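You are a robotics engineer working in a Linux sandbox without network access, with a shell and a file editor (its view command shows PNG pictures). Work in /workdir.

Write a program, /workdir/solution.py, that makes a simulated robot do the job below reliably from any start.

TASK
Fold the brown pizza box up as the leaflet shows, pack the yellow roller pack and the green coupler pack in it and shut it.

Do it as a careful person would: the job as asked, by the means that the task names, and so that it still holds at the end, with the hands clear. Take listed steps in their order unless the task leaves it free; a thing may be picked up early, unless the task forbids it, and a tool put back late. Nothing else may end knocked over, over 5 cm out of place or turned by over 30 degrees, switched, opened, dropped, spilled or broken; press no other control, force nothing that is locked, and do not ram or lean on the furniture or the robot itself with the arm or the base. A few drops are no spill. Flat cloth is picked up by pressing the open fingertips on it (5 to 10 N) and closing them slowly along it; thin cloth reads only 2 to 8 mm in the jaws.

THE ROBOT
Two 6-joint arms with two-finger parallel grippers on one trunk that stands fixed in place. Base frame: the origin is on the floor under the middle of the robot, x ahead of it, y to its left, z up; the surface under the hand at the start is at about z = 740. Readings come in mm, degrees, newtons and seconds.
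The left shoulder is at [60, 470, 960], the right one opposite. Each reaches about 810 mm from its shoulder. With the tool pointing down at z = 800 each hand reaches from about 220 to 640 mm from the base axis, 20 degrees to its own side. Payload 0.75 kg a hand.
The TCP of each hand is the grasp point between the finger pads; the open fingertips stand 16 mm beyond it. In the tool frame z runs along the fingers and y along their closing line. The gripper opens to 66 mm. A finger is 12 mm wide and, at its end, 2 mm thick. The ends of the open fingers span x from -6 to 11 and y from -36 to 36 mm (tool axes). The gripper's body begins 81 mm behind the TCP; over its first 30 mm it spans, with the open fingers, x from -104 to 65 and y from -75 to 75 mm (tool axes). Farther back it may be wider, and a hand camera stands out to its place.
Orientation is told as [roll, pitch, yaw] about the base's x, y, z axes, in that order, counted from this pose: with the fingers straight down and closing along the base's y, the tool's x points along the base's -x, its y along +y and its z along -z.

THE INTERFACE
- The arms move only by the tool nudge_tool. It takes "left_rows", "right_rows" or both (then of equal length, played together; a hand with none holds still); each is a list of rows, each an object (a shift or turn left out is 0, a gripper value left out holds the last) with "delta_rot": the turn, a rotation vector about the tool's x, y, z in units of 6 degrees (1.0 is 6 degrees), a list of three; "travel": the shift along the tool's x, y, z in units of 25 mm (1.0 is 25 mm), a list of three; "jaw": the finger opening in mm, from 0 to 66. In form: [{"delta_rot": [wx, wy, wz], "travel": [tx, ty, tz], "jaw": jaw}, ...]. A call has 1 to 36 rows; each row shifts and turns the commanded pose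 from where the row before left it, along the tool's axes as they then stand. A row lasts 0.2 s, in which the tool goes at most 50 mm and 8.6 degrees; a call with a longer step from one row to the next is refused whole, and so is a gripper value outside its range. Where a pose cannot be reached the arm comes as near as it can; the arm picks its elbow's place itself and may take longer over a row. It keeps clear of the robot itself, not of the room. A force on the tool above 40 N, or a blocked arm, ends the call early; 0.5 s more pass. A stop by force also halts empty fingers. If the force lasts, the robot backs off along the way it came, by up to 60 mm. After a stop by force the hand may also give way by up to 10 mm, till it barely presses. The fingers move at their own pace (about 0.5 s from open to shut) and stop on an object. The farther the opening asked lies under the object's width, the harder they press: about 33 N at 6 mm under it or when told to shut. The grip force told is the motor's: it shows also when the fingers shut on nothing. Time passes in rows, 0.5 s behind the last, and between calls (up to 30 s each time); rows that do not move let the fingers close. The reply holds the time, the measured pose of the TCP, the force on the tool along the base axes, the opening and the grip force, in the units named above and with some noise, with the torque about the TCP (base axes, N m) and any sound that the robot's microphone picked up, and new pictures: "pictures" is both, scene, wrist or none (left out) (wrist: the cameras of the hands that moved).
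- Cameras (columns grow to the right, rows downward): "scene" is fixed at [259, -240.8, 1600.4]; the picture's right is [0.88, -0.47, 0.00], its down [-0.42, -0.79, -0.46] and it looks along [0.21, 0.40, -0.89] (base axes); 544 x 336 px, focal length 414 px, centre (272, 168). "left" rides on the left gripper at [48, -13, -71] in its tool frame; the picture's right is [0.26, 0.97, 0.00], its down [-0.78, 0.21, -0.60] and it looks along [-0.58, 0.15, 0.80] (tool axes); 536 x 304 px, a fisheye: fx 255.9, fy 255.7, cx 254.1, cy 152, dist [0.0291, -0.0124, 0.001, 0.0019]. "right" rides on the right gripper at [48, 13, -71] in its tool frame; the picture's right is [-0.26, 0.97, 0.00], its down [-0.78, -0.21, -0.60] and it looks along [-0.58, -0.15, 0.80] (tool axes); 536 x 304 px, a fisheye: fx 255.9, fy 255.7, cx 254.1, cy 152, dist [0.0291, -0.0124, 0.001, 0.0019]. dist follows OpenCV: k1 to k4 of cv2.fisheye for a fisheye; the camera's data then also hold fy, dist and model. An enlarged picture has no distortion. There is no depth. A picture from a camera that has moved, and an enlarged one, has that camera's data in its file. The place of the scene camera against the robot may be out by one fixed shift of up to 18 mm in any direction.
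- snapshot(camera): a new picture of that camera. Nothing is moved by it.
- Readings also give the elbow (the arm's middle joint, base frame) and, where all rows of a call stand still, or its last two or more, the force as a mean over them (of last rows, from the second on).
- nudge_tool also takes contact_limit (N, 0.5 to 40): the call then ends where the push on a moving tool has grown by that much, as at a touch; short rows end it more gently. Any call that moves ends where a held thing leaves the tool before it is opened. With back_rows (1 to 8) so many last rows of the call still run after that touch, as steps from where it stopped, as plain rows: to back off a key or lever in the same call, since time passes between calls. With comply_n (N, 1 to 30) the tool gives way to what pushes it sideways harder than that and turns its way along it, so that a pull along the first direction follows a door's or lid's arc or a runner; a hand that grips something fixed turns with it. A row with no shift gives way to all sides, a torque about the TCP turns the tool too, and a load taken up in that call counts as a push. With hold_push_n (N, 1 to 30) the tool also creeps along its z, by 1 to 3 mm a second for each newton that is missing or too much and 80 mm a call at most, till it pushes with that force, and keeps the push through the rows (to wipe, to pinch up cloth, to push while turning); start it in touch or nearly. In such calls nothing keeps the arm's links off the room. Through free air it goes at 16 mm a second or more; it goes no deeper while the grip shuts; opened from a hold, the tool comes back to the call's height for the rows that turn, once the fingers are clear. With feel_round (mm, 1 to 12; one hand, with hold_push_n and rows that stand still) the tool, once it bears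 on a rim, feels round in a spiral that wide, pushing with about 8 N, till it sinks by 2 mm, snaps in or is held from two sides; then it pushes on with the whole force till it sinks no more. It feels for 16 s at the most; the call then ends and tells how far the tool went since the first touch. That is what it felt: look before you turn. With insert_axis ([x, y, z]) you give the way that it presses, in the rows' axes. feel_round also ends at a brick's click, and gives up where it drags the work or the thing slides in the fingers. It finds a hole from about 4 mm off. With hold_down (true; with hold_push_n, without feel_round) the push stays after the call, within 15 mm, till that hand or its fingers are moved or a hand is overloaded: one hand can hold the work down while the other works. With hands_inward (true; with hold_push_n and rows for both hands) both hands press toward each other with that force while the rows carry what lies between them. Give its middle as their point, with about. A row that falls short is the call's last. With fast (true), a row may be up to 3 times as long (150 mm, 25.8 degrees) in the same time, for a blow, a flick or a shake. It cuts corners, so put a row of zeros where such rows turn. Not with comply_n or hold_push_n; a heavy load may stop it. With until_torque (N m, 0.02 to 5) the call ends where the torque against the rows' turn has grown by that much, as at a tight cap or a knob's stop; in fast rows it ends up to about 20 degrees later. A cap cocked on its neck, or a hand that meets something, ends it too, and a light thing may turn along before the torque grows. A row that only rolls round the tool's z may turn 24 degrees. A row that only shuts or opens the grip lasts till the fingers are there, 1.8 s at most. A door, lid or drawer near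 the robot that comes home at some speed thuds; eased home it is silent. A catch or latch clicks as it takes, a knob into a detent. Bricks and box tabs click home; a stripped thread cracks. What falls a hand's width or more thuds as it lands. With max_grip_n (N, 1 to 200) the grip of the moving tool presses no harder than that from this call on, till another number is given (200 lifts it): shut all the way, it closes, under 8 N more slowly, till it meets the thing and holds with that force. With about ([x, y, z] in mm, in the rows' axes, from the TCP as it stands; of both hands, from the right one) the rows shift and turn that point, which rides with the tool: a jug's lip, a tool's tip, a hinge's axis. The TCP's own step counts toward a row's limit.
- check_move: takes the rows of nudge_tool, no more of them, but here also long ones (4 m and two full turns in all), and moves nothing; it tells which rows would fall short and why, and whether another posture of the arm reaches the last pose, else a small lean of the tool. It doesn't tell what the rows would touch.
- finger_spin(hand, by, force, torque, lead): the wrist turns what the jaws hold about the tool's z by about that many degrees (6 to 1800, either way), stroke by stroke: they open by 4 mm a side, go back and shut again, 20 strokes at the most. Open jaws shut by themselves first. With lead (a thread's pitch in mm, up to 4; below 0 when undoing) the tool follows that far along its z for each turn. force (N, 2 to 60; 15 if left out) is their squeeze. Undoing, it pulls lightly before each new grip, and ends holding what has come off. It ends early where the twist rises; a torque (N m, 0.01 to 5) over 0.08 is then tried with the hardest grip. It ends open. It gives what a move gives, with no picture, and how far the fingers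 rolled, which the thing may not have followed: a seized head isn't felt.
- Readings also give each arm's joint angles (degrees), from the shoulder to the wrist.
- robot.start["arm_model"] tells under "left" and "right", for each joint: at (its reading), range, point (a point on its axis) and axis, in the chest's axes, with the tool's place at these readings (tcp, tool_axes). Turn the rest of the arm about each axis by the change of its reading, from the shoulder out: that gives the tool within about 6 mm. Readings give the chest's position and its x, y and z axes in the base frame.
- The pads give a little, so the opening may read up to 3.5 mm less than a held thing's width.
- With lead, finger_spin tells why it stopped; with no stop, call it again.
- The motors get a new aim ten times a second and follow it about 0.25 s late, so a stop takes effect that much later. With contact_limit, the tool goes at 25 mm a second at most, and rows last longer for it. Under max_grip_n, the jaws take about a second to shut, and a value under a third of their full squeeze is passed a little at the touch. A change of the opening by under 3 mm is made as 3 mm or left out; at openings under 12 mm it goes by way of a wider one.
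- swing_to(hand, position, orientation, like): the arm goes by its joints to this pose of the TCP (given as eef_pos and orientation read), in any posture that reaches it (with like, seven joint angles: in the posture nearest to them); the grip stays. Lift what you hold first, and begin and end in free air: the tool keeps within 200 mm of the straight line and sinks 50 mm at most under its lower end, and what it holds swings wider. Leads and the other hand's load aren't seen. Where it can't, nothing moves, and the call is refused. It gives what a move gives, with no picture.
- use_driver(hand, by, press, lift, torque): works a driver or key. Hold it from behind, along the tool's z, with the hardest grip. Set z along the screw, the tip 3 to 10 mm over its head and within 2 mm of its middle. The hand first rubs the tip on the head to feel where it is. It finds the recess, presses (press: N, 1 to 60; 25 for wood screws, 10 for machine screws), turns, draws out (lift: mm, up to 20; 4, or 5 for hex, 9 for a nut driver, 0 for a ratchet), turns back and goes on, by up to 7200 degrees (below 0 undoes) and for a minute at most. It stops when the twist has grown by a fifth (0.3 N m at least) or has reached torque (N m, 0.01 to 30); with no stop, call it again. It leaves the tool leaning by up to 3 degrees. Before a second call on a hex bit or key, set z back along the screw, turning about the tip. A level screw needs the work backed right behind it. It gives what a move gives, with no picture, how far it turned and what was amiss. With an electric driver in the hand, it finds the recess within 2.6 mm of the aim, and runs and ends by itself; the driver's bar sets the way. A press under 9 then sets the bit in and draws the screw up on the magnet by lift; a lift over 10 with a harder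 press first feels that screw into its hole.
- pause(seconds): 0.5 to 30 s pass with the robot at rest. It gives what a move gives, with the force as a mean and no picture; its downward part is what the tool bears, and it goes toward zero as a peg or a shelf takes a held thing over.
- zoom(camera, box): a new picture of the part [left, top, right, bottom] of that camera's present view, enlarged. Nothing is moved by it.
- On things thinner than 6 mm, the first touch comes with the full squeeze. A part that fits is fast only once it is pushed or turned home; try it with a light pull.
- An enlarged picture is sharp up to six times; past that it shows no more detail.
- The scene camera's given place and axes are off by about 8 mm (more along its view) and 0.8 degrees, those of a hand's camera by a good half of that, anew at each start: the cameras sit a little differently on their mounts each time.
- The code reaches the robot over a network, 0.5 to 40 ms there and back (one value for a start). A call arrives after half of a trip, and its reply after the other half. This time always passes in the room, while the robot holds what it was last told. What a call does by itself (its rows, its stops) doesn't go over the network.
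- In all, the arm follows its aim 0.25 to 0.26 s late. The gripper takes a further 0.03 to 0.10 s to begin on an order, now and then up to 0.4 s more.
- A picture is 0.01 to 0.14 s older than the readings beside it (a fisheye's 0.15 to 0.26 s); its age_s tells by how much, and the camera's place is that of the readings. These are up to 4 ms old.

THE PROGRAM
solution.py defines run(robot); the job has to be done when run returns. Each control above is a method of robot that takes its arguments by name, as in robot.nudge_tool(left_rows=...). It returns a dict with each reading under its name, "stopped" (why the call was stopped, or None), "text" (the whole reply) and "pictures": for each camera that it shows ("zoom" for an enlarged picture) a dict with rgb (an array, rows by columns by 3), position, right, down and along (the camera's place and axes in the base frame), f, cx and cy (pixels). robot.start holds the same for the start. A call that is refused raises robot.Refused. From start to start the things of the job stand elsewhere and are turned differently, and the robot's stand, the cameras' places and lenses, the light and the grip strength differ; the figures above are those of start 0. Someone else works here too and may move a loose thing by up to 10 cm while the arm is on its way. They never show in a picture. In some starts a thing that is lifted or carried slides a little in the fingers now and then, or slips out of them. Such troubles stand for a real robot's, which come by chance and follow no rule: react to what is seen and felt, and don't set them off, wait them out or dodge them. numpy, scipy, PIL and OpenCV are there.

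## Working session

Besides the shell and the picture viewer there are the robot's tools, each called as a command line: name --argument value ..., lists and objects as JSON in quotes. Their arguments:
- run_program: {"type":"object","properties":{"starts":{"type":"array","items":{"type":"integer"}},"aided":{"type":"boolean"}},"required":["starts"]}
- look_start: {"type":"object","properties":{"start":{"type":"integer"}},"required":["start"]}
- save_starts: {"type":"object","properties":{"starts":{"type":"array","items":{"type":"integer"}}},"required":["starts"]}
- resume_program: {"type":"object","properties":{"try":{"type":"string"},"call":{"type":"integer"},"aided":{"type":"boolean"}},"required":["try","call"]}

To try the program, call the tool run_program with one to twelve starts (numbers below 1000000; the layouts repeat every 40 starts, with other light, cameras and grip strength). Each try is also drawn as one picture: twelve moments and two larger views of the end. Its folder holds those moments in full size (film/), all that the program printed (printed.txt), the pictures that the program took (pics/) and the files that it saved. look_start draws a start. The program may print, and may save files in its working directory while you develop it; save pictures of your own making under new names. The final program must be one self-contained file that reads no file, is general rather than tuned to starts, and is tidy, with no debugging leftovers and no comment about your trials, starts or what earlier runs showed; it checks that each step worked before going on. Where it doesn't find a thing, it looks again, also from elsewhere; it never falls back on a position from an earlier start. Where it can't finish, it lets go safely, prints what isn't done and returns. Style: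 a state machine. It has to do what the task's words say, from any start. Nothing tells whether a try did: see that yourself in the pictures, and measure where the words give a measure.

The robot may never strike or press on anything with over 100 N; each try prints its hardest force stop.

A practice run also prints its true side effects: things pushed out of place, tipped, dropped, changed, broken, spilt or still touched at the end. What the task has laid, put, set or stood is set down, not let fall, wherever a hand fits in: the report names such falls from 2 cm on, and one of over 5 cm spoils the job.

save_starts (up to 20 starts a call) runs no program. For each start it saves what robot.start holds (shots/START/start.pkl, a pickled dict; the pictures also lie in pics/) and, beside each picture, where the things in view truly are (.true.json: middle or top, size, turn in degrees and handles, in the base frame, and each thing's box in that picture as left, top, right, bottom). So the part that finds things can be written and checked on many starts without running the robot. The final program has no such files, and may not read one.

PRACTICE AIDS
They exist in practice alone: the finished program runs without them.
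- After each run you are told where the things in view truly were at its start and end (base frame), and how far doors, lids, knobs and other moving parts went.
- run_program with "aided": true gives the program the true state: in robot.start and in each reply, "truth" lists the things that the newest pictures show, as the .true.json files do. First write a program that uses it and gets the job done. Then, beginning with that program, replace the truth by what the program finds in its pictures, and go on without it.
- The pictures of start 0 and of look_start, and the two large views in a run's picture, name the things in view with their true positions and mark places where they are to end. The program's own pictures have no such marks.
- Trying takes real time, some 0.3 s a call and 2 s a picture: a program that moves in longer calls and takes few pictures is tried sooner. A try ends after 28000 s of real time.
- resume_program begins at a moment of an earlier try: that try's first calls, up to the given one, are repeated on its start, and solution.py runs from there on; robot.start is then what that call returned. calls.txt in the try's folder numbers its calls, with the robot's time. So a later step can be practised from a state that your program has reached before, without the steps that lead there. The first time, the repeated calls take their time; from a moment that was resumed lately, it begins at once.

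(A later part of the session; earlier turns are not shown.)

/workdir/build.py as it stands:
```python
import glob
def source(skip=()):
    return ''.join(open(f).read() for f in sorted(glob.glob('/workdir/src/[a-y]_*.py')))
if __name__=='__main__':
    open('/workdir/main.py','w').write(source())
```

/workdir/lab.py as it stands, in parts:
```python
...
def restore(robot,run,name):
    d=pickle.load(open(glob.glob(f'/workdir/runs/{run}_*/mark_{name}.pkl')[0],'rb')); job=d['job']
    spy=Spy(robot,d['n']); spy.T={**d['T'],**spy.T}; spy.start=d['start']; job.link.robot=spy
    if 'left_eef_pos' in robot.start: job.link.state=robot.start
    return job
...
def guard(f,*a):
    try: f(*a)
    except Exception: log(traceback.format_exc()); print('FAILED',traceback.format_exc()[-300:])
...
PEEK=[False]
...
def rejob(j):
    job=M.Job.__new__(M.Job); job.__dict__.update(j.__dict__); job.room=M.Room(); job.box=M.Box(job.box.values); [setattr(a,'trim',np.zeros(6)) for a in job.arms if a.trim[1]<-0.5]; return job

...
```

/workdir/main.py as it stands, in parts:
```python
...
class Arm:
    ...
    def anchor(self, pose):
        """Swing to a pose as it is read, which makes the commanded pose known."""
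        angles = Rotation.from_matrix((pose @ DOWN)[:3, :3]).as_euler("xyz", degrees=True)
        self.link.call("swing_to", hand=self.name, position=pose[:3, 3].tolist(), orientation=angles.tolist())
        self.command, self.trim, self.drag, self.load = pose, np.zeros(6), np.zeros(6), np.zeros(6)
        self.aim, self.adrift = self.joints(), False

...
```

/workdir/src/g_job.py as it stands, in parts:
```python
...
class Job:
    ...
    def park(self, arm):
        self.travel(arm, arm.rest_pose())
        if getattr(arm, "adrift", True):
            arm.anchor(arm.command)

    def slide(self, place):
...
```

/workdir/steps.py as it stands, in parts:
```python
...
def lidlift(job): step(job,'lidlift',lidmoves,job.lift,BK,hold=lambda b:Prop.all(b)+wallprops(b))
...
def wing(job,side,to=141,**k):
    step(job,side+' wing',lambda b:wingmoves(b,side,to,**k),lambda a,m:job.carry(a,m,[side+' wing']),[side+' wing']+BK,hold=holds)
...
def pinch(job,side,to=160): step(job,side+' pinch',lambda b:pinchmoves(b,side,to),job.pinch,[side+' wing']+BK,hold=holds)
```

```bash
cd /workdir; cat lab.py steps.py
```

```text
"""development wrapper: logging, truth, checkpoints"""
import sys, os, pickle, time, traceback, glob
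sys.path.insert(0,'/workdir')
import numpy as np, cv2
import build
open('/workdir/main.py','w').write(build.source()) if open('/workdir/main.py').read()!=build.source() else None
import main as M
np.set_printoptions(precision=1,suppress=True,linewidth=220)
F=None
def log(*a):
    global F
    if F is None: F=open('log.txt','w')
    print(*[round(float(x),1) if isinstance(x,(float,np.floating)) else x for x in a],file=F,flush=True)
def short(n):
    n=n.replace('brown pizza box','').strip().replace('left','near').replace('right','far').replace(' side',' wall').replace('lid wing','wing')
    return {'':'box','front wall':'front','wall top':'top','inner wall':'inner','back wall':'back','lid flap':'flap'}.get(n,n)
def abbr(k): return ''.join(w[0] for w in k.split()).upper()+('g' if 'wing' in k else '') if ' ' in k else k
class Spy:
    def __init__(s,robot,n=0):
        s.r=robot; s.start=robot.start; s.Refused=robot.Refused; s.n=n; s.T={}; s.fresh={}; s.time=robot.start.get('time',0); s.note(robot.start); s.pics=0
    def note(s,r):
        if r.get('truth'):
            s.fresh={short(t['name']):t for t in r['truth']}; s.T.update(s.fresh)
        s.time=r.get('time',s.time)
    def __getattr__(s,name):
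        f=getattr(s.r,name)
        def g(**k):
            r=f(**k); s.n+=1; s.note(r)
            extra=[l for l in r['text'].split('\n') if l and not l.startswith(('left_','right_','chest','time','left joints','right joints','stops so far'))]
            if extra and name not in('zoom','snapshot'): log('  !',s.n,name,' | '.join(extra)[:260])
            return r
        return g
    def box(s):
        b=M.Box(); t=s.T['box']; nom={'near wall':(-91.5,0),'far wall':(91.5,0),'back':(0,81.6),'front':(0,-81.6)}
        nm=[k for k in nom if k in s.fresh]
        A=np.array([(0,0)]+[nom[k] for k in nm],float); B=np.array([t['centre'][:2]]+[s.fresh[k]['pivot'][:2] for k in nm])
        yaw=np.angle(np.sum(((B-B.mean(0))@[1,1j])*((A-A.mean(0))@[1,1j]).conj()))/M.RAD if len(nm)>1 else t['yaw']
        b.values[:2]=B.mean(0)-M.turn(M.Z,yaw)[:2,:2]@A.mean(0); b.values[2]=yaw
        for k in M.CREASES:
            if k in s.T: b.values[b.NAMES.index(k)]=s.T[k]['now']
        return b
    def angles(s,names=None): return ' '.join(f"{abbr(k)}={s.T[k]['now']:.{int(abs(s.T[k]['now'])<9)}f}" for k in names or M.CREASES if k in s.T and (names or abs(s.T[k]['now'])>1.5))+(f" tilt={s.T['box']['tilt']}" if s.T.get('box',{}).get('tilt') else '')
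def mark(job,name):
    job.__dict__.pop('places',0) if 0 else None; keep=job.__dict__.pop('places',None); spy=job.link.robot; job.link.robot=None; st=job.link.state; job.link.state={k:v for k,v in st.items() if k!='pictures'}
    pickle.dump(dict(job=job,n=spy.n,T=spy.T,start={k:v for k,v in spy.start.items()}),open(f'mark_{name}.pkl','wb'))
    job.__dict__.update({'places':keep} if keep else {}); job.link.robot=spy; job.link.state=st; log('MARK',name,spy.n,'t',spy.time)
def restore(robot,run,name):
    d=pickle.load(open(glob.glob(f'/workdir/runs/{run}_*/mark_{name}.pkl')[0],'rb')); job=d['job']
    spy=Spy(robot,d['n']); spy.T={**d['T'],**spy.T}; spy.start=d['start']; job.link.robot=spy
    if 'left_eef_pos' in robot.start: job.link.state=robot.start
    return job
def overlay(view,box,name=None,pose=None):
    im=np.ascontiguousarray(view.rgb[...,::-1].astype(np.uint8))
    for o in box.outlines():
        cv2.polylines(im,[np.round(np.clip(view.project(o,pose)-0.5,-2000,2000)*16).astype(np.int32)],True,(255,80,0),1,cv2.LINE_AA,4)
    if name: cv2.imwrite(name+'.png',im)
    return im
def guard(f,*a):
    try: f(*a)
    except Exception: log(traceback.format_exc()); print('FAILED',traceback.format_exc()[-300:])
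CNT=[0]
def note(tag,job,*a):
    spy=job.link.robot
    if tag=='look':
        views,fit=a; CNT[0]+=1
        for k,v in enumerate(views): overlay(v,job.box,f'ov{spy.n:03d}_{k}')
        est=' '.join(f"{abbr(k)}={job.box[k]:.0f}±{d:.1f}" for k,d in job.sight.doubts.items() if k in M.CREASES)
        if 'box' in spy.T: tb=spy.box(); log(spy.n,'look',job.box.values[:3],'err',job.box.values[:3]-tb.values[:3],'fit',fit,est,'|',spy.angles())
        else: log(spy.n,'look',job.box.values[:3],'fit',fit,est)
        return
    if tag=='plan':
        b=a[0]; log('plan',b[0],*([b[1],b[2].name,getattr(b[3],'tag',None),'crowd',b[3].crowding,'hold',b[4].spot[:2] if b[4] else None,b[4].cost*12 if b[4] else None] if len(b)>1 else [])); return
    if a and isinstance(a[0],M.Arm):
        arm=a[0]; P=M.invert(job.box.frame())@arm.pose(); g=arm.gap(); rest=[x for x in a[1:] if not hasattr(x,'key_poses')]
        if PEEK[0]: v=job.sight.close_up(np.vstack([M.apply(arm.pose(),[[0,0,0]]),M.apply(job.box.frame(),[[0,0,0]])]),40); cv2.imwrite(f'pk{spy.n:03d}.png',v.rgb[...,::-1].astype(np.uint8))
        log(' ',spy.n,tag,'e',np.round((P-M.invert(job.box.frame())@arm.goal())[:3,3]).astype(int),'g',round(g),'F',round(np.linalg.norm(arm.force())),*[list(r.values()) if isinstance(r,dict) else r for r in rest],'|',spy.angles(job.watch) if PEEK[0] else '')
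    else: log(spy.n,tag,*a)
PEEK=[False]
M.note=note
def rejob(j):
    job=M.Job.__new__(M.Job); job.__dict__.update(j.__dict__); job.room=M.Room(); job.box=M.Box(job.box.values); [setattr(a,'trim',np.zeros(6)) for a in job.arms if a.trim[1]<-0.5]; return job

def tagd(cls,fixed,choices,f=lambda *c:c):
    out=[]
    for c in choices: m=cls(*fixed,*f(*c)); m.tag=c; out.append(m)
    return out
def truly(job,spreads={}):
    job.look(spreads); t=job.link.robot.box(); job.box=M.Box(np.r_[job.box.values[:3],t.values[3:]])
def step(job,name,make,do,watch,hold=True,spreads=None):
    job.watch=watch; log('==',name,'t',job.link.robot.time)
    for k in range(3):
        place,arm,work,prop=job.plan(make(job.box),(hold(job.box) if callable(hold) else M.Prop.all(job.box)) if hold else [],patience=10*k)
        if np.allclose(place,job.box.values[:3]): break
        job.slide(place); log('  want',place); job.locate(); truly(job)
    other=job.other(arm)
    if hold: job.press(other,prop,20 if prop.spot[2]<10 else 14,against=M.PARAM['counter']*work.outward if isinstance(work,M.Lift) else 0*M.Z); truly(job)
    do(arm,work); job.park(arm)
    if hold: job.lift_off(other); job.park(other)
    truly(job,spreads or {k:30 for k in watch}); mark(job,name.replace(' ','_'))
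from lab import *
from main import *
def walls(job,side,to=146):
    c=side+' wall'
    step(job,c,lambda b:tagd(Lift,([c],SIDE+WALL,12,-8,shapes(b,[c],[[b[c]],[to]],6)),product((-55,-20,20,55),(-28,28),(-1,1))),job.lift,[c,side+' front ear',side+' back ear','front','back'])
def ear(job,side,end):
    s=dict(SIDES)[side]; e=-1 if end=='front' else 1; c=f'{side} {end} ear'
    atts=[(0,0,y) for y in range(0,360,45)]+list(product(range(0,360,45),(15,30),range(0,360,45)))
    step(job,c,lambda b:tagd(Sweep,(c,np.array([s*(SIDE+31),e*(EAR+38),0]),shapes(b,[c],[[b[c]],[135]],15)),atts,lambda *c:[leaning(*c)]),job.sweep,[c,side+' wall'])
FR=['front','top','inner']; BK=['back','lid','flap']
def now(b,ch): return [b[k] for k in ch]
def front(job):
    step(job,'front',lambda b:liftmoves(b,'front'),job.lift,FR+["far wall","near wall","far front ear","near front ear"])
def curl(job):
    step(job,'curl',lambda b:tagd(Curl,(FR,0,(40,44),shapes(b,FR,[now(b,FR),(90,20,5),(90,95,12),(90,97,55)],10)),product((0,-15,15),(-1,1),(7,),(6,))),lambda a,m:(job.curl(a,m,True),setattr(job,'box',job.box.folded(dict.fromkeys(FR,90)))),FR+['far front ear','near front ear'])
def lidmoves(b): return tagd(Lift,(BK,FLAP+FLAP_LENGTH,14,-20,shapes(b,BK,[now(b,BK),(8,7,1),(17,14,3),(90,15,3),(90,32,3)],3)),product((-35,0,35),(-28,28),(-1,1),(0,0.6)))
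def lidlift(job): step(job,'lidlift',lidmoves,job.lift,BK,hold=lambda b:Prop.all(b)+wallprops(b))
def wingmoves(b,side,to=141,LEAD=35,T=(38,46,54),spot=(30,250)):
    s=dict(SIDES)[side]; c=side+' wing'; N=['back','lid',c]
    def ways(k): return shapes(b,N,[(b['back'],b['lid'],b[c]+LEAD),(b['back']+k,b['lid'],to)],12),shapes(b,N,[(b['back']+k,b['lid'],to),(b['back'],b['lid'],springs_to(to)+4)],12)
    W={k:ways(k) for k in (0,-15,15)}
    ms=tagd(Carry,(b,c),product(T,(-1,1),W),lambda t,f,k:(np.array([s*(WING+spot[0]),spot[1],0]),90-s*t,f,*W[k],('lid',),60.0))
    return ms
def wing(job,side,to=141,**k):
    step(job,side+' wing',lambda b:wingmoves(b,side,to,**k),lambda a,m:job.carry(a,m,[side+' wing']),[side+' wing']+BK,hold=holds)
def flapmoves(b,to=115):
    return tagd(Carry,(b,'flap'),product((-30,0,30),(50,70,90,110,130),(-1,1),(20,35,50)),lambda x,h,f,k:(np.array([x,FLAP+27,0]),h,f,shapes(b,BK,[now(b,BK),(k,b['lid'],to)],12),shapes(b,BK,[(k,b['lid'],to),(b['back'],b['lid'],springs_to(to)+8)],12),(),44.0))
def flap(job,to=115): step(job,'flap',lambda b:flapmoves(b,to),lambda a,m:job.carry(a,m,['flap']),BK)

def ear2(job,side,end,to=140):
    s=dict(SIDES)[side]; e=-1 if end=='front' else 1; c=f'{side} {end} ear'; w=side+' wall'
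    def make(b):
        way=shapes(b,[w,c],[(b[w],b[c]+np.clip(-b[c],0,22)),(88,max(b[c],40)),(88,to)],12); back=shapes(b,[w,c],[(88,to),(95,105),(95,95)],12)
        return tagd(Carry,(b,c),product((0,-15,15,-30,30),(-1,1)),lambda t,f:(np.array([s*(SIDE+33),e*(EAR+37),0]),90-90*s+t,f,way,back,(w,),54.0))
    step(job,c,make,lambda a,m:job.carry(a,m,[c]),[c,w])

def liftmoves(b,c):
    if 'wall' in c: return tagd(Lift,([c],SIDE+WALL,12,-8,shapes(b,[c],[[b[c]],[146]],6)),product((-55,-20,20,55),(-28,28),(-1,1)))
    if c=='front': return tagd(Lift,(FR,INNER_EDGE,4,-25,shapes(b,FR,[now(b,FR),(14,12,11),(30,17,13),(95,17,13)],6)),product((-15,15),(-28,28),(-1,1),(0,0.4)))
    return tagd(Lift,(BK,FLAP+FLAP_LENGTH,4,-20,shapes(b,BK,[now(b,BK),(6,4,25),(35,18,30)],4)),product((-35,0,35),(-28,28),(-1,1)))
def trial(job,c,params,keep=lambda m:True):
    import lab
    spy=job.link.robot; job.box=job.box.folded({k:0 for k in CREASES if job.box[k]<4})
    job.places=lambda: (job.box.values[None,:3],np.zeros(1))
    moves=[m for m in liftmoves(job.box,c) if keep(m)]
    try: place,arm,work,prop=job.plan(moves,Prop.all(job.box))
    except Failure: return
    other=job.other(arm); job.press(other,prop,against=5*work.outward); line=[]
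    def nt(tag,job,*a):
        if tag in('edge','rock','yaw','up'):
            at=work.flip*33; e=job.box.frame()[:3,:3].T@(apply(arm.pose(),tip(at))-apply(arm.goal(),tip(at)))
            job.sight.close_up(np.vstack(job.box.outlines())); b=spy.box()
            z=apply(b.local[work.touches[-1]],RIM_POINT[RIM_OWNER==list(PANELS).index(work.touches[-1])])[:,2].max()-1.5
            line.append(f"{tag} in{-e@work.outward:3.0f} z{e[2]:3.0f} edge{z:5.1f}")
    M.note=nt
    for p in params:
        PARAM.update(p); job.look(); before=job.box.values[:3].copy(); line.clear(); job.approach(arm,work); job.catch(arm,work)
        arm.move(arm.goal()); arm.move(shift(*job.box.frame()[:3,:3]@(15*work.outward+15*Z))@arm.goal()); arm.move(shift(z=30)@arm.goal(),mm=15)
        job.look(); log('  ',p,' | '.join(line),'moved',job.box.values[:3]-before)
    M.note=lab.note; job.park(arm); job.lift_off(other); job.park(other); truly(job)
def seat(job,forces=(5,10,15,20,25)):
    def make(b):
        ms=[Prop(b,0,-77,h,l,57) for h,l in product((90,270),(0,))]
        for m in ms: m.touches=FR+['far front ear','near front ear']; m.footing=(); m.tag=0
        return ms
    def do(arm,m):
        job.approach(arm,m); pose,_=job.way(m.keys)[1]; arm.move(shift(z=10)@pose,mm=20); arm.settle(); arm.move(pose,mm=4)
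        for f in forces: arm.move(pose,push=-f*Z,rest=2); note('press',job,arm,f); log(job.link.state['text'].split('\n')[-3:])
        job.lift_off(arm)
    step(job,'seat',make,do,FR,hold=False)
def inspect(job,arm,target,toward,name,dist=130,pitch=45,size=70):
    """look at a box-frame point from a direction (compass, box frame)"""
    fr=job.box.frame(); d=apply(turn(Z,toward),[cos(pitch),0,sin(pitch)]); best=None
    for roll in (0,20,-20,40,-40):
        cam=np.eye(4); z=-d; x=unit(np.cross(z,Z)); cam[:3,:3]=np.c_[x,np.cross(z,x),z]; cam[:3,3]=np.array(target)+dist*d
        pose=fr@cam@turn(Z,roll)@invert(arm.camera@twist(arm.mount)); c=arm.strain(pose[None])
        if best is None or c<best[0]: best=(c,pose)
    log('inspect',best[0],apply(invert(fr)@best[1],tip()))
    job.travel(arm,best[1]); v=job.sight.from_hand(arm); u,w=v.project(apply(fr,target)); overlay(v,job.box,name+'_all')
    r=job.link.call('zoom',camera=arm.name,box=[u-size*1.76,w-size,u+size*1.76,w+size]); cv2.imwrite(name+'.png',r['pictures']['zoom']['rgb'][...,::-1])
def wallprops(b):
    ms=[Prop(b,0,-78,h,l*s,56.5) for (h,s),l in product(((90,-1),(270,1)),(20,30,40,50))]
    for m in ms: m.touches=FR+['far front ear','near front ear']; m.footing=(); m.cost=0
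    return ms
def shutmoves(b,stations):
    return tagd(Shut,(shapes(b,['back','lid'],[now(b,['back','lid'])]+stations,5),),product((0,),(32,),(0,-15,15),(-1,1)))
def tuckmoves(b):
    b=b.folded({'back':90,'near wing':90,'far wing':90})
    return tagd(Tuck,(shapes(b,['lid','flap'],[(67,b['flap']-3),(67,110),(71,108),(75,105)],7),),product((35,45),(-1,1)))
def pinchmoves(b,side,to=160):
    c=side+' wing'; way=shapes(b,[c],[[b[c]],[to]],8)
    return tagd(Pinch,(c,way),product((18,30),(0,12,24),(-1,1)))
def holds(b): return Prop.all(b)+wallprops(b)
def pinch(job,side,to=160): step(job,side+' pinch',lambda b:pinchmoves(b,side,to),job.pinch,[side+' wing']+BK,hold=holds)
```

```bash
cd /workdir; cat src/d_see.py src/e_sight.py
```

```text
# ---------------------------------------------------------------- pictures

def sample(image, pixels):
    """Bilinear samples of an image; zero outside it."""
    grid = (pixels.reshape(-1, pixels.shape[-2], 2) - 0.5).astype(np.float32)
    return cv2.remap(image, grid, None, cv2.INTER_LINEAR).reshape(pixels.shape[:-1] + image.shape[2:])


def steepest_fall(image, pixels, normals, reach, usable=None):
    """For each pixel, where along its normal the image falls most steeply, and by how much."""
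    offsets = np.arange(-reach - 1, reach + 1.01, 0.5)
    line = pixels[:, None] + offsets[None, :, None] * normals[:, None]
    along = normals[:, None, ::-1] * [1, -1]
    profile = sum(sample(image, line + k * along) for k in (-1, 0, 1)) / 3
    fall = profile[:, :-2] - profile[:, 2:]
    if usable is not None:
        good = sample(usable, line) > 0.99
        fall = fall * (good[:, :-2] & good[:, 2:] & good[:, [len(offsets) // 2]])
    best = np.clip(fall.argmax(axis=1), 1, fall.shape[1] - 2)
    a, b, c = (fall[np.arange(len(best)), best + k] for k in (-1, 0, 1))
    peak = offsets[best + 1] + 0.5 * np.clip(0.5 * (a - c) / np.minimum(a - 2 * b + c, -1e-6), -1, 1)
    return pixels + peak[:, None] * normals, np.where((a > 0) & (c > 0), b, 0)


class View:
    """A picture, the pose of its camera (right, down, along) and how far that pose is trusted."""

    def __init__(self, picture, blind=None, doubt=(1.0, 0.2)):
        self.rgb = picture["rgb"].astype(np.float32)
        self.lens = {key: picture[key] for key in ("f", "fy", "cx", "cy", "dist") if key in picture}
        self.told = shift(*picture["position"])
        self.told[:3, :3] = Rotation.from_matrix(np.c_[picture["right"], picture["down"], picture["along"]]).as_matrix()
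        self.pose = self.told
        self.doubt = np.repeat(doubt, 3)
        self.brightness = cv2.GaussianBlur(self.rgb.max(axis=2), (0, 0), 0.7)
        self.warmth = cv2.GaussianBlur(self.rgb[..., 0] - self.rgb[..., 2], (0, 0), 0.7)
        self.usable = np.ones_like(self.warmth) if blind is None else 1 - blind.astype(np.float32)
        self.evidence = self.rim_usable = self.contrast = None

    def project(self, points, pose=None):
        x, y, z = np.moveaxis(apply(invert(self.pose if pose is None else pose), points), -1, 0)
        lens = self.lens
        if "dist" in lens:
            radius = np.hypot(x, y) + 1e-9
            angle = np.minimum(np.arctan2(radius, z), 1.5)
            scale = angle * (1 + sum(k * angle ** (2 * n + 2) for n, k in enumerate(lens["dist"]))) / radius
        else:
            scale = 1 / np.maximum(z, 1.0)
        return np.stack([lens["cx"] + lens["f"] * scale * x, lens["cy"] + lens.get("fy", lens["f"]) * scale * y], -1)

    def normals(self, points, along, outward, pose=None):
        """The pixels of points on an edge, and the edge's outward normals there."""
        pixels = self.project(points, pose)
        normals = unit(self.project(points + 0.1 * along, pose) - pixels)[:, ::-1] * [1, -1]
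        sense = np.sum(normals * (self.project(points + 0.1 * outward, pose) - pixels), axis=1, keepdims=True)
        return pixels, normals * np.sign(sense)

    def draw(self, outlines, pose=None):
        mask = np.zeros(self.warmth.shape, np.uint8)
        corners = np.round(np.clip(self.project(np.vstack(outlines), pose) - 0.5, -2000, 2000) * 16).astype(np.int32)
        for polygon in np.split(corners, np.cumsum([len(outline) for outline in outlines])[:-1]):
            cv2.fillPoly(mask, [polygon], 1, shift=4)
        return mask

    def classify(self, card=None):
        """Rate each pixel from 1 (brown card) to -1 (table); dark grey things, as the arms, rate 0."""
        colour = self.warmth / (self.brightness + 8)
        lit = (self.usable > 0) & (self.brightness > 0.35 * np.percentile(self.brightness, 90))
        near = np.ones_like(lit) if card is None else cv2.dilate(card, np.ones((61, 61), np.uint8)) > 0
        if (lit & near).sum() < 2000:
            near = np.ones_like(lit)
        values = colour[lit & near]
        low, high = np.percentile(values, [8, 92])
        for _ in range(4):
            split = (low + high) / 2
            low, high = np.median(values[values <= split]), np.median(values[values >= split])
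        high = max(high, low + 0.2)
        rating = np.clip((colour - (low + high) / 2) / (0.3 * (high - low)), -1, 1)
        table = np.percentile(self.brightness[lit & near & (rating < 0)], 70)
        trust = np.clip((self.brightness / table - np.where(rating > 0, 0.12, 0.55)) / 0.15, 0, 1)
        coloured = self.rgb[..., 1] > 1.15 * self.rgb[..., 0] + 25
        self.evidence = (rating * trust * self.usable * ~coloured).astype(np.float32)
        dark = ((rating < 0) & (self.brightness < 0.4 * table)).astype(np.uint8)
        robot = cv2.dilate(cv2.morphologyEx(dark, cv2.MORPH_OPEN, np.ones((5, 5), np.uint8)), np.ones((7, 7), np.uint8))
        self.rim_usable = self.usable * (1 - robot)
        self.contrast = (high - low) * table

    def overlap(self, outlines, pose=None):
        return float(self.evidence.ravel() @ self.draw(outlines, pose).ravel())

    def find_rim(self, box, pose, reach):
        """Match the box's visible rim samples with edges: their numbers, the edge pixels, normals and weights."""
        eye = pose[:3, 3]
        points, outward = box.rim(eye)
        along = np.cross(outward, box.panels()[RIM_OWNER, :3, 2])
        away = unit(np.cross(along, points - eye))
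        steep = np.sum(away * outward, axis=1)
        behind = box.first_hit(eye, points + 3.5 * away * np.sign(steep)[:, None])
        clear = (box.first_hit(eye, points) > -2) & (behind > 12) & (abs(steep) > 0.15)
        numbers = np.flatnonzero(clear)
        if not len(numbers):
            return numbers, np.zeros((0, 2)), np.zeros((0, 2)), np.zeros(0)
        pixels, normals = self.normals(points[numbers], along[numbers], outward[numbers], pose)
        edges, fall = steepest_fall(self.warmth, pixels, normals, reach, self.rim_usable)
        found = fall > 0.08 * self.contrast
        weights = np.where(np.isinf(behind[numbers]), 1.0, 0.5)
        return numbers[found], edges[found], normals[found], weights[found]


def descend(score, spreads, rounds=3):
    """Maximise a score from zero by searching each value in turn, over ever finer grids."""
    values, active = np.zeros(len(spreads)), np.flatnonzero(spreads)
    for fineness in 0.5 ** np.arange(rounds):
        for k in active:
            trials = [values + np.eye(len(values))[k] * step * spreads[k] * fineness
                      for step in (0, -0.4, 0.4, -0.8, 0.8, -1.2, 1.2, -1.8, 1.8, -2.4, 2.4)]
            values = max(trials, key=score)
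    return values


def refine(box, spreads, views, start, reaches):
    """Fit the box and small twists of the cameras to the edges in the views.

    The unknowns are the box's values and six for each view; spreads and the views' doubts are their priors.
    Returns the unknowns, their information matrix and the share of the rim samples that fit.
    """
    prior = np.concatenate([spreads] + [view.doubt for view in views])
    active, count = np.flatnonzero(prior), len(spreads)

    def state(x):
        poses = [view.pose @ twist(x[count + 6 * k:count + 6 * k + 6]) for k, view in enumerate(views)]
        return Box(box.values + x[:count]), poses

    def misses(x, matches):
        moved, poses = state(x)
        return np.concatenate([np.sum((view.project(moved.rim(pose[:3, 3])[0][numbers], pose) - edges) * normals, 1)
                               for view, pose, (numbers, edges, normals, _) in zip(views, poses, matches)])

    x = start.copy()
    for reach in reaches:
        moved, poses = state(x)
        matches = [view.find_rim(moved, pose, reach) for view, pose in zip(views, poses)]
        weights = np.concatenate([match[3] for match in matches])
        miss = misses(x, matches)
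        slopes = np.array([(misses(x + np.eye(len(x))[k] * 0.01, matches) - miss) / 0.01 for k in active]).T
        step = np.zeros(len(active))
        for _ in range(4):
            trust = weights / (1 + ((miss + slopes @ step) / (reach / 4)) ** 2) / 0.7 ** 2
            information = (slopes.T * trust) @ slopes + np.diag(prior[active] ** -2.0)
            step = -np.linalg.solve(information, (slopes.T * trust) @ miss + x[active] / prior[active] ** 2)
        x[active] += step
    return x, information, int(np.sum(abs(miss + slopes @ step) < 0.8))


def locate_camera(view, box, search):
    """The pose of a view's camera against the flat blank, its information matrix and the edges that fit."""
    outlines = box.outlines()
    view.classify(view.draw(outlines))

    def score(turns):
        return view.overlap(outlines, view.pose @ twist(np.r_[0, 0, 0, turns]))

    span = np.linspace(-search, search, 11)
    coarse = max((np.array([a, b, 0.0]) for a in span for b in span), key=score)
    turns = coarse + descend(lambda v: score(coarse + v), search * np.array([0.12, 0.12, 0.2]))
    fixed = np.zeros(len(box.values))
    x, information, fitting = refine(box, fixed, [view], np.r_[fixed, 0, 0, 0, turns], (14, 11, 8, 6, 4, 2.5, 2))
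    return view.pose @ twist(x[-6:]), information, fitting


def finger_edges(gap):
    """The outlines of the fingers' ends as a hand camera sees them: points, directions along and outward."""
    rows = []
    for s in (-1, 1):
        y = s * (gap / 2 + 0.6)
        far, near = np.array([-0.333, s * 0.086, -1]), np.array([0.22, s * 0.377, -1])
        rows += [([TIP_X - TIP_HALF, y, TIP_Z] + d * far, far, (-1, -s, 0)) for d in np.arange(2, 40, 3)]
        rows += [([TIP_X + TIP_HALF, y, TIP_Z] + d * near, near, (1, 0.2 * s, 0.3)) for d in np.arange(2, 26, 2)]
        rows += [((TIP_X + x, y, TIP_Z), X, (0, -s, 0.3)) for x in np.linspace(-4, 4, 6)]
    return [np.array(column, float) for column in zip(*rows)]


def match_fingers(view, brightness, told, gap):
    """Find the open fingers in a hand camera that is told to sit at a pose in the tool frame.

    Returns the camera's twist from there, and a function that gives the misses in pixels for any twist.
    """
    points, along, outward = finger_edges(gap)
    dark = -cv2.GaussianBlur(np.minimum(brightness, 110), (0, 0), 1.5)
    _, normals = view.normals(points, along, outward, told)
    shifts = np.mgrid[-16:16.1:1.5, -16:16.1:1.5, -20:20.1:2.5].reshape(3, -1).T
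    pixels = view.project(points - shifts[:, None], told)
    score = (sample(dark, pixels - 3 * normals) - sample(dark, pixels + 3 * normals)).sum(axis=1)
    mount = np.r_[shifts[score.argmax()] @ told[:3, :3], 0, 0, 0]
    for reach in (5, 3, 2):
        pixels, normals = view.normals(points, along, outward, told @ twist(mount))
        edges, fall = steepest_fall(-brightness, pixels, normals, reach)

        def misses(v):
            return np.sum((view.project(points, told @ twist(v)) - edges) * normals, axis=1)[fall > 6]

        mount = least_squares(lambda v: np.r_[misses(v) / 0.3, v[:3] / 8, v[3:] / 0.4], mount, loss="cauchy").x
    return mount, misses


def hidden_by_fingers(brightness):
    """The pixels of a hand camera that are dark in every picture: the fingers and the lens's rim."""
    dark = (brightness < 0.5 * np.median(brightness[:80])).astype(np.uint8)
    dark = cv2.morphologyEx(dark, cv2.MORPH_CLOSE, np.ones((25, 25), np.uint8))
    return cv2.dilate(dark, np.ones((7, 7), np.uint8)) > 0


def find_box(view, box, reach, turns):
    """The box's place in a view of the whole table, by trying its shape at all shifts and turns up to some size."""
    cell, size = 5.0, 170
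    view.classify(view.draw(box.outlines()) if reach < 200 else None)
    span = np.arange(-reach - size * cell / 2, reach + size * cell / 2 + 1, cell)
    plane = np.stack([*np.meshgrid(box["x"] + span, box["y"] + span), np.full((len(span),) * 2, TABLE + CARD)], axis=-1)
    seen = sample(view.evidence, view.project(plane))
    eye, best = view.pose[:3, 3], (-np.inf,)
    for yaw in box["yaw"] + np.arange(-turns, turns + 0.1, 2):
        shape = np.zeros((size, size), np.uint8)
        for outline in box.placed(box["x"], box["y"], yaw).outlines():
            shadow = eye + (outline - eye) * (TABLE + CARD - eye[2]) / (outline[:, 2:] - eye[2])
            cv2.fillPoly(shape, [np.round((shadow[:, :2] - box.values[:2]) / cell + size / 2).astype(np.int32)], 1)
        template = 3.0 * shape - 2.0 * cv2.dilate(shape, np.ones((9, 9), np.uint8))
        _, score, _, cells = cv2.minMaxLoc(cv2.matchTemplate(seen, template.astype(np.float32), cv2.TM_CCORR))
        best = max(best, (score / abs(template).sum(), *box.values[:2] - reach + cell * np.array(cells), yaw))
    return box.placed(*best[1:]), best[0]


# ---------------------------------------------------------------- cameras and calibration

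class Sight:
    """The three cameras, and their calibration together with the arms on the flat blank."""

    def __init__(self, link, arms):
        self.link, self.arms = link, arms
        self.whole = View(link.state["pictures"]["scene"])
        self.correction = np.eye(4)     # takes the scene camera's told pose to its true one

    def overview(self):
        view = View(self.link.call("snapshot", camera="scene")["pictures"]["scene"], doubt=(0.3, 0.02))
        view.pose = self.correction @ view.told
        return view

    def close_up(self, points, margin=15):
        """An enlarged scene picture that holds these points."""
        pixels = self.whole.project(points, self.correction @ self.whole.told)
        size = np.array(self.whole.warmth.shape[::-1], float)
        low, high = pixels.min(axis=0) - margin, pixels.max(axis=0) + margin
        span = size * np.clip(((high - low) / size).max(), 1 / 6, 1)
        corner = np.clip((low + high - span) / 2, 0, size - span)
        reply = self.link.call("zoom", camera="scene", box=[*corner.tolist(), *(corner + span).tolist()])
        view = View(reply["pictures"]["zoom"], doubt=(0.3, 0.02))
        view.pose = self.correction @ view.told
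        return view

    def from_hand(self, arm):
        view = View(self.link.call("snapshot", camera=arm.name)["pictures"][arm.name], arm.blind, doubt=(1.2, 0.3))
        view.pose = arm.eye(arm.pose())
        return view

    def viewpoints(self, arm, box, count):
        """Tool poses over the blank that show much of its rim and differ as much as can be in the joints."""
        lens = View(self.link.robot.start["pictures"][arm.name])
        height, width = lens.warmth.shape
        rim = box.rim(apply(box.frame(), 500 * Z))[0]
        rim = rim[np.isinf(box.first_hit(apply(box.frame(), 5000 * Z), rim + 5 * box.rim(Z)[1]))]
        random, found = np.random.default_rng(0), []
        for _ in range(2500):
            point = apply(box.frame(), random.uniform((-110, -270, 60), (50, 280, 130)))
            toward = np.arctan2(*(arm.shoulder - point)[1::-1]) / RAD
            pose = tool_at(point, leaning(toward + random.uniform(-70, 70), random.uniform(0, 35), random.uniform(0, 360)))
            q = arm.inverse(pose)
            if not (32 < q[2] < 145 and 25 < q[4] < 115 and abs(q[5]) < 135 and q[1] < 66 and point[0] > 270):
                continue
            u, v = lens.project(rim, arm.eye(pose)).T
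            near = np.linalg.norm(rim - point, axis=1) < 300
            seen = near & (u > 30) & (u < width - 30) & (v > 15) & (v < 0.55 * height + 0.35 * abs(u - width / 2))
            found.append((seen.sum(), q))
        if len(found) < 3 * count:
            raise Failure(f"the {arm.name} hand cannot get a view of the blank")
        found.sort(key=lambda item: -item[0])
        pool = np.array([q for _, q in found[:max(3 * count, len(found) // 3)]])
        scaled, chosen = pool / [12, 12, 20, 15, 15, 50], [0]
        while len(chosen) < count:
            chosen.append(np.linalg.norm(scaled[:, None] - scaled[chosen], axis=2).min(axis=1).argmax())
        first = arm.raised(pool[0], 190)
        return [arm.forward(q) for q in [first, *sorted(pool[chosen], key=lambda q: q[5])]]

    def survey(self, arm, box, count=10):
        """Pictures of the blank from a hand, each with the joint readings."""
        shots = []
        for pose in self.viewpoints(arm, box, count):
            arm.go(pose, 60)
            shots.append((arm.joints() - arm.offset, self.from_hand(arm)))
        arm.go(arm.rest_pose(), 130)
        return shots

    def fit_arms(self, box, sightings, fingers):
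        """Fit joint offsets, camera mounts and the blank's place to the cameras' poses over the blank."""
        def misses(x):
            frame = box.placed(*x[24:]).frame()
            parts = [(x[24:] - start[24:]) / [40, 40, 4]]
            for arm, (offset, mount) in zip(self.arms, x[:24].reshape(2, 2, 6)):
                parts += [offset / 2.0, mount / np.repeat([7.0, 0.6], 3), fingers[arm.name](mount) / 2.0]
                seat = arm.camera @ twist(mount)
                parts += [weight @ untwist(invert(frame @ camera) @ arm.forward(q + offset) @ seat)
                          for q, camera, weight in sightings[arm.name]]
            return np.concatenate(parts)

        start = np.r_[np.ravel([(arm.offset, arm.mount) for arm in self.arms]), box.values[:3]]
        x = least_squares(misses, start, loss="cauchy", f_scale=2.5, max_nfev=25).x
        for arm, (offset, mount) in zip(self.arms, x[:24].reshape(2, 2, 6)):
            arm.aim, arm.offset, arm.mount = arm.aim + offset - arm.offset, offset, mount
        return box.placed(*x[24:])

    def calibrate(self, box, shots):
        """Calibrate the arms from their surveys; returns the blank's place and how many pictures agree."""
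        fingers, sightings = {}, {arm.name: [] for arm in self.arms}
        for arm in self.arms:
            views = [view for _, view in shots[arm.name]]
            brightness = np.percentile([view.brightness for view in views], 75, axis=0).astype(np.float32)
            arm.blind = hidden_by_fingers(brightness)
            arm.mount, fingers[arm.name] = match_fingers(views[0], brightness, arm.camera, arm.gap())
        for thorough in (False, True):
            for arm in self.arms:
                kept = sightings[arm.name] = []
                for q, view in shots[arm.name]:
                    view.usable = 1 - arm.blind.astype(np.float32)
                    view.pose, view.doubt = arm.eye(arm.forward(q + arm.offset)), np.repeat([20.0, 5.0], 3)
                    search = 2 if thorough else 6 if len(kept) > 1 else 16
                    camera, information, fitting = locate_camera(view, box, search)
                    if fitting >= 35:
                        spread = np.linalg.inv(information) * 4 + np.diag(np.repeat([1.0, 0.25], 3) ** 2)
                        kept.append((q, invert(box.frame()) @ camera, np.linalg.cholesky(np.linalg.inv(spread)).T))
                        if not thorough and len(kept) in (1, 2, 4):
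                            box = self.fit_arms(box, sightings, fingers)
                box = self.fit_arms(box, sightings, fingers)
        self.errors = {arm.name: np.array([weight @ untwist(invert(box.frame() @ camera) @ arm.eye(arm.forward(q + arm.offset)))
                                           for q, camera, weight in sightings[arm.name]]) for arm in self.arms}
        return box, min(int(np.sum(np.linalg.norm(e.reshape(-1, 6), axis=1) < 5)) for e in self.errors.values())

    def align_scene(self, box):
        """Correct the scene camera's pose so that it sees the flat blank where the hands do."""
        for search in (4.0, 0.3):
            view = self.close_up(np.vstack(box.outlines()), margin=8 + 6 * search)
            view.doubt = np.repeat([20.0, 1.0], 3)
            camera, _, fitting = locate_camera(view, box, search)
            self.correction = camera @ invert(view.told)
        return fitting

    def track(self, box, spreads, views):
        """The box that fits the views best, within spreads (by name) of the given one, and the edges that fit."""
        spreads = np.array([spreads.get(name, 0.0) for name in Box.NAMES])
        for view in views:
            view.classify(view.draw(box.outlines()))

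        def score(change):
            outlines = Box(box.values + change).outlines()
            prior = np.sum((change / np.maximum(spreads, 1e-9)) ** 2)
            return sum(view.overlap(outlines) for view in views) - 12 * prior

        start = np.r_[descend(score, spreads), np.zeros(6 * len(views))]
        x, information, fitting = refine(box, spreads, views, start, (7, 5, 3, 2))
        self.doubts = dict(zip(np.array(Box.NAMES)[spreads > 0], np.sqrt(np.diag(np.linalg.inv(information)))))
        return Box(box.values + x[:len(spreads)]), fitting
```

View /workdir/start0/pics/000_scene.png

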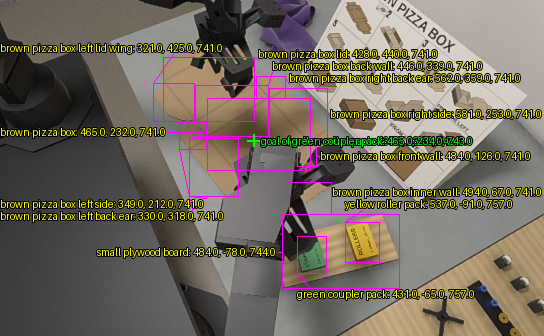

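```bash
cd /workdir; sed -i 's/(90,15,3),(90,32,3)\]/(90,15,3),(90,42,3)]/' steps.py; cat > solution.py <<'E'
import sys; sys.path.insert(0,'/workdir')
from steps import *
def run(robot): guard(body,robot)
def body(robot):
    job=rejob(restore(robot,'046','curl')); PEEK[0]=True; spy=job.link.robot
    lidlift(job)
    wing(job,'near',125,T=(20,30,40,50,60)); pinch(job,'near')
    wing(job,'far',125,T=(20,30,40,50,60)); pinch(job,'far')
E
```

```text
(no output)
```

resume_program --try "046_start6" --call 453 --aided true

```text
start 6: the program ran to its end; ended at 751 s after 65 calls; force stops 0; side effects: none; picture: runs/059_start6/film.png
truly, at the start (base frame, mm): brown pizza box middle [380.0, 126.0, 741.0], turned -5.0 degrees; yellow roller pack middle [556.0, -203.0, 757.0], turned 99.0 degrees; brown pizza box inside top [381.0, 128.0, 743.0], turned -5.0 degrees; green coupler pack middle [447.0, -221.0, 757.0], turned 99.0 degrees; brown pizza box back wall middle [390.0, 234.0, 741.0], turned to -0.0 degrees (shut 90.0, open 0.0); brown pizza box left back ear middle [272.0, 244.0, 741.0], turned to 0.0 degrees (shut 90.0, open 0.0); brown pizza box left side middle [263.0, 136.0, 741.0], turned to -0.0 degrees (shut 90.0, open 0.0); brown pizza box right back ear middle [507.0, 224.0, 741.0], turned to 0.0 degrees (shut 90.0, open 0.0); brown pizza box right side middle [498.0, 117.0, 741.0], turned to 0.0 degrees (shut 90.0, open 0.0); brown pizza box lid middle [398.0, 337.0, 741.0], turned to 0.0 degrees (shut 90.0, open 0.0); brown pizza box front wall middle [371.0, 19.0, 741.0], turned to -0.0 degrees (shut 90.0, open 0.0); brown pizza box left lid wing middle [291.0, 349.0, 741.0], turned to 0.0 degrees (shut 90.0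, open 0.0); brown pizza box left front ear middle [254.0, 29.0, 741.0], turned to -0.0 degrees (shut 90.0, open 0.0); brown pizza box right lid wing middle [506.0, 331.0, 741.0], turned to 0.0 degrees (shut 90.0, open 0.0); brown pizza box wall top middle [369.0, -11.0, 741.0], turned to -0.0 degrees (shut 90.0, open 0.0); brown pizza box right front ear middle [489.0, 9.0, 741.0], turned to -0.0 degrees (shut 90.0, open 0.0)
truly, at the end (base frame, mm): brown pizza box middle [345.0, 70.0, 742.0], turned -4.0 degrees; yellow roller pack middle [556.0, -203.0, 757.0], turned 99.0 degrees; brown pizza box inside top [345.0, 72.0, 743.0], turned -4.0 degrees; green coupler pack middle [447.0, -221.0, 757.0], turned 99.0 degrees; brown pizza box lid flap middle [365.0, 379.0, 742.0], turned to 0.9 degrees (shut 90.0, open 0.0); brown pizza box left lid wing middle [251.0, 291.0, 742.0], turned to 0.1 degrees (shut 90.0, open 0.0)
truly, parts that move: brown pizza box back wall turns from 90 (shut) to 0 (open) degrees: -0 at the start, -0 to 6.8 on the way, -0 at the end; brown pizza box left back ear turns from 90 (shut) to 0 (open) degrees: 0 at the start, 0 to 84.7 on the way, 84.6 at the end; brown pizza box left side turns from 90 (shut) to 0 (open) degrees: -0 at the start, -0 to 90.2 on the way, 90.1 at the end; brown pizza box right back ear turns from 90 (shut) to 0 (open) degrees: 0 at the start, 0 to 85.2 on the way, 85.2 at the end; brown pizza box right side turns from 90 (shut) to 0 (open) degrees: 0 at the start, 0 to 90.2 on the way, 90.1 at the end; brown pizza box lid turns from 90 (shut) to 0 (open) degrees: 0 at the start, 0 to 6.6 on the way, -0 at the end; brown pizza box front wall turns from 90 (shut) to 0 (open) degrees: -0 at the start, -0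 to 90.5 on the way, 89.5 at the end; brown pizza box left lid wing turns from 90 (shut) to 0 (open) degrees: 0 at the start, 0 to 0.1 on the way, 0.1 at the end
FAILED f hold else [],patience=10*k)
                        ~~~~~~~~^^^^^^^^^^^^^^^^^^^^^^^^^^^^^^^^^^^^^^^^^^^^^^^^^^^^^^^^^^^^^^^^^^^^^^^^^^^^^^^^^^^^^^^^^^^^^^^^^^^^^^^^
  File "/workdir/main.py", line 1290, in plan
    raise Failure("the hands cannot reach it")
main.Failure: the hands cannot reach it
```

```bash
cd /workdir; d=$(ls -d runs/* | tail -1); echo $d; grep -v insist $d/log.txt | cut -c1-190
```

```text
runs/059_start6
== lidlift t 669.1
plan 9.6 [343.7  64.7  -4.1] left (0, 28, 1, 0.6) crowd 0.0 hold [  0. -78.] 0
460 look [346.3  65.   -3.5] err [ 2.3 -2.6 -0. ] fit 98  | front=90 top=81 inner=98 FW=90 FFE=90 FBE=85 NW=90 NFE=90 NBE=85
  467 down e [ 2 -1  0] g 66 F 6 | back=-0.0 lid=-0.0 flap=0.0
  469 edge e [0 2 0] g 66 F 11 | back=0.0 lid=0.1 flap=-0.0
  471 rock e [2 2 1] g 66 F 15 | back=0.5 lid=1.0 flap=-0.0
  473 yaw e [2 0 1] g 66 F 12 | back=0.5 lid=1.0 flap=-0.0
  475 up e [2 0 3] g 66 F 10 | back=1.5 lid=2.1 flap=-0.0
518 look [345.3  68.   -4.2] err [ 0.3 -2.  -0.2] fit 130 back=-2±0.8 lid=3±1.1 flap=-0±0.8 | front=90 top=81 inner=98 FW=90 FFE=90 FBE=85 NW=90 NFE=90 NBE=85
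MARK lidlift 518 t 751.1
== near wing t 751.1
plan inf
Traceback (most recent call last):
  File "/workdir/lab.py", line 59, in guard
    try: f(*a)
         ~^^^^
  File "solution.py", line 7, in body
    wing(job,'near',125,T=(20,30,40,50,60)); pinch(job,'near')
    ~~~~^^^^^^^^^^^^^^^^^^^^^^^^^^^^^^^^^^^
  File "/workdir/steps.py", line 25, in wing
    step(job,side+' wing',lambda b:wingmoves(b,side,to,**k),lambda a,m:job.carry(a,m,[side+' wing']),[side+' wing']+BK,hold=holds)
    ~~~~^^^^^^^^^^^^^^^^^^^^^^^^^^^^^^^^^^^^^^^^^^^^^^^^^^^^^^^^^^^^^^^^^^^^^^^^^^^^^^^^^^^^^^^^^^^^^^^^^^^^^^^^^^^^^^^^^^^^^^^^^^
  File "/workdir/lab.py", line 92, in step
    place,arm,work,prop=job.plan(make(job.box),(hold(job.box) if callable(hold) else M.Prop.all(job.box)) if hold else [],patience=10*k)
                        ~~~~~~~~^^^^^^^^^^^^^^^^^^^^^^^^^^^^^^^^^^^^^^^^^^^^^^^^^^^^^^^^^^^^^^^^^^^^^^^^^^^^^^^^^^^^^^^^^^^^^^^^^^^^^^^^
  File "/workdir/main.py", line 1290, in plan
    raise Failure("the hands cannot reach it")
main.Failure: the hands cannot reach it
```

```bash
cd /workdir; d=$(ls -d runs/* | tail -1); grep insist $d/log.txt | cut -c1-190; ls $d | head -50
```

```text
  477 insist e [3 0 4] g 66 F 9 [7, 6, 1] 0.0 | back=6.8 lid=6.6 flap=0.7
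  479 insist e [1 3 1] g 66 F 6 [12, 10, 2] -3.0 | back=-0.0 lid=0.0 flap=0.9
  481 insist e [2 8 0] g 57 F 6 [20, 14, 3] -3.0 | back=-0.0 lid=0.0 flap=0.9
  483 insist e [ 3 10  3] g 50 F 5 [32, 14, 3] -1.1 | back=-0.0 lid=0.0 flap=0.9
  485 insist e [5 8 5] g 41 F 7 [43, 14, 3] 0.9 | back=-0.0 lid=0.0 flap=0.9
  487 insist e [9 4 5] g 31 F 9 [55, 15, 3] 2.1 | back=-0.0 lid=0.0 flap=0.9
  489 insist e [9 3 6] g 31 F 10 [67, 15, 3] 2.7 | back=-0.0 lid=0.0 flap=0.9
  491 insist e [11  2  7] g 31 F 11 [78, 15, 3] 3.3 | back=-0.0 lid=0.0 flap=0.9
  493 insist e [12  1  7] g 31 F 12 [90, 15, 3] 3.7 | back=-0.0 lid=0.0 flap=0.9
  495 insist e [13  0  7] g 31 F 13 [90, 27, 3] 4.2 | back=-0.0 lid=0.0 flap=0.9
  497 insist e [13 -1  5] g 31 F 14 [90, 39, 3] 4.9 | back=-0.0 lid=0.0 flap=0.9
  499 insist e [13 -1  5] g 31 F 14 [90, 42, 3] 5.3 | back=-0.0 lid=0.0 flap=0.9
  501 insist e [15 -3  5] g 31 F 7 [90, 42, 3] 5.9 | back=-0.0 lid=0.0 flap=0.9
  503 insist e [15 -3  5] g 31 F 8 [90, 42, 3] 5.9 | back=-0.0 lid=0.0 flap=0.9
  505 insist e [14 -3  5] g 31 F 13 [90, 42, 3] 5.8 | back=-0.0 lid=0.0 flap=0.9
  507 insist e [14 -4  5] g 31 F 12 [90, 42, 3] 5.6 | back=-0.0 lid=0.0 flap=0.9
  509 insist e [14 -4  5] g 31 F 8 [90, 42, 3] 5.2 | back=-0.0 lid=0.0 flap=0.9
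calls.txt
film
film.png
log.txt
mark_lidlift.pkl
ov460_0.png
ov518_0.png
pics
pk467.png
pk469.png
pk471.png
pk473.png
pk475.png
pk477.png
pk479.png
pk481.png
pk483.png
pk485.png
pk487.png
pk489.png
pk491.png
pk493.png
pk495.png
pk497.png
pk499.png
pk501.png
pk503.png
pk505.png
pk507.png
pk509.png
printed.txt
solution.py
```

```bash
cd /workdir; python3 - <<'E'
s=open('src/g_job.py').read()
s=s.replace('''        if getattr(arm, "adrift", True):
            arm.anchor(arm.command)
''','''        arm.anchor(arm.command)
''')
open('src/g_job.py','w').write(s)
E
cat > solution.py <<'E'
import sys; sys.path.insert(0,'/workdir')
from steps import *
def run(robot): guard(body,robot)
def body(robot):
    job=rejob(restore(robot,'046','curl')); PEEK[0]=True; spy=job.link.robot
    for a in job.arms: job.park(a)
    lidlift(job)
    wing(job,'near',125,T=(20,30,40,50,60)); pinch(job,'near')
    wing(job,'far',125,T=(20,30,40,50,60)); pinch(job,'far')
E
```

```text
(no output)
```

resume_program --try "046_start6" --call 453 --aided true

```text
start 6: the program ran to its end; ended at 1050 s after 226 calls; force stops 0; side effects: none; picture: runs/060_start6/film.png
truly, at the start (base frame, mm): brown pizza box middle [380.0, 126.0, 741.0], turned -5.0 degrees; yellow roller pack middle [556.0, -203.0, 757.0], turned 99.0 degrees; brown pizza box inside top [381.0, 128.0, 743.0], turned -5.0 degrees; green coupler pack middle [447.0, -221.0, 757.0], turned 99.0 degrees; brown pizza box back wall middle [390.0, 234.0, 741.0], turned to -0.0 degrees (shut 90.0, open 0.0); brown pizza box left back ear middle [272.0, 244.0, 741.0], turned to 0.0 degrees (shut 90.0, open 0.0); brown pizza box left side middle [263.0, 136.0, 741.0], turned to -0.0 degrees (shut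 90.0, open 0.0); brown pizza box right back ear middle [507.0, 224.0, 741.0], turned to 0.0 degrees (shut 90.0, open 0.0); brown pizza box right side middle [498.0, 117.0, 741.0], turned to 0.0 degrees (shut 90.0, open 0.0); brown pizza box lid middle [398.0, 337.0, 741.0], turned to 0.0 degrees (shut 90.0, open 0.0); brown pizza box front wall middle [371.0, 19.0, 741.0], turned to -0.0 degrees (shut 90.0, open 0.0); brown pizza box left lid wing middle [291.0, 349.0, 741.0], turned to 0.0 degrees (shut 90.0, open 0.0); brown pizza box left front ear middle [254.0, 29.0, 741.0], turned to -0.0 degrees (shut 90.0, open 0.0); brown pizza box right lid wing middle [506.0, 331.0, 741.0], turned to 0.0 degrees (shut 90.0, open 0.0); brown pizza box wall top middle [369.0, -11.0, 741.0], turned to -0.0 degrees (shut 90.0, open 0.0); brown pizza box right front ear middle [489.0, 9.0, 741.0], turned to -0.0 degrees (shut 90.0, open 0.0)
truly, at the end (base frame, mm): brown pizza box middle [279.0, 252.0, 741.0], turned -5.0 degrees; yellow roller pack middle [556.0, -203.0, 757.0], turned 99.0 degrees; brown pizza box inside top [279.0, 254.0, 743.0], turned -5.0 degrees; green coupler pack middle [447.0, -221.0, 757.0], turned 99.0 degrees; brown pizza box lid flap middle [295.0, 453.0, 933.0], turned to 0.0 degrees (shut 90.0, open 0.0); brown pizza box left lid wing middle [197.0, 400.0, 858.0], turned to 70.0 degrees (shut 90.0, open 0.0); brown pizza box lid middle [292.0, 407.0, 846.0], turned to 19.0 degrees (shut 90.0, open 0.0); brown pizza box right lid wing middle [384.0, 384.0, 858.0], turned to 70.8 degrees (shut 90.0, open 0.0); brown pizza box back wall middle [287.0, 353.0, 760.0], turned to 43.4 degrees (shut 90.0, open 0.0); brown pizza box left back ear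 middle [223.0, 337.0, 768.0], turned to 86.9 degrees (shut 90.0, open 0.0); brown pizza box right back ear middle [347.0, 327.0, 768.0], turned to 86.7 degrees (shut 90.0, open 0.0); brown pizza box left side middle [188.0, 260.0, 768.0], turned to 90.2 degrees (shut 90.0, open 0.0)
truly, parts that move: brown pizza box back wall turns from 90 (shut) to 0 (open) degrees: -0 at the start, -0 to 90.5 on the way, 43.4 at the end; brown pizza box left back ear turns from 90 (shut) to 0 (open) degrees: 0 at the start, 0 to 90 on the way, 86.9 at the end; brown pizza box left side turns from 90 (shut) to 0 (open) degrees: -0 at the start, -0 to 90.2 on the way, 90.2 at the end; brown pizza box right back ear turns from 90 (shut) to 0 (open) degrees: 0 at the start, 0 to 90 on the way, 86.7 at the end; brown pizza box right side turns from 90 (shut) to 0 (open) degrees: 0 at the start, 0 to 90.2 on the way, 90 at the end; brown pizza box lid turns from 90 (shut) to 0 (open) degrees: 0 at the start, 0 to 42.2 on the way, 19 at the end; brown pizza box front wall turns from 90 (shut) to 0 (open) degrees: -0 at the start, -0 to 90.5 on the way, 89.5 at the end; brown pizza box left lid wing turns from 90 (shut) to 0 (open) degrees: 0 at the start, 0 to 123.3 on the way, 70 at the end
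```

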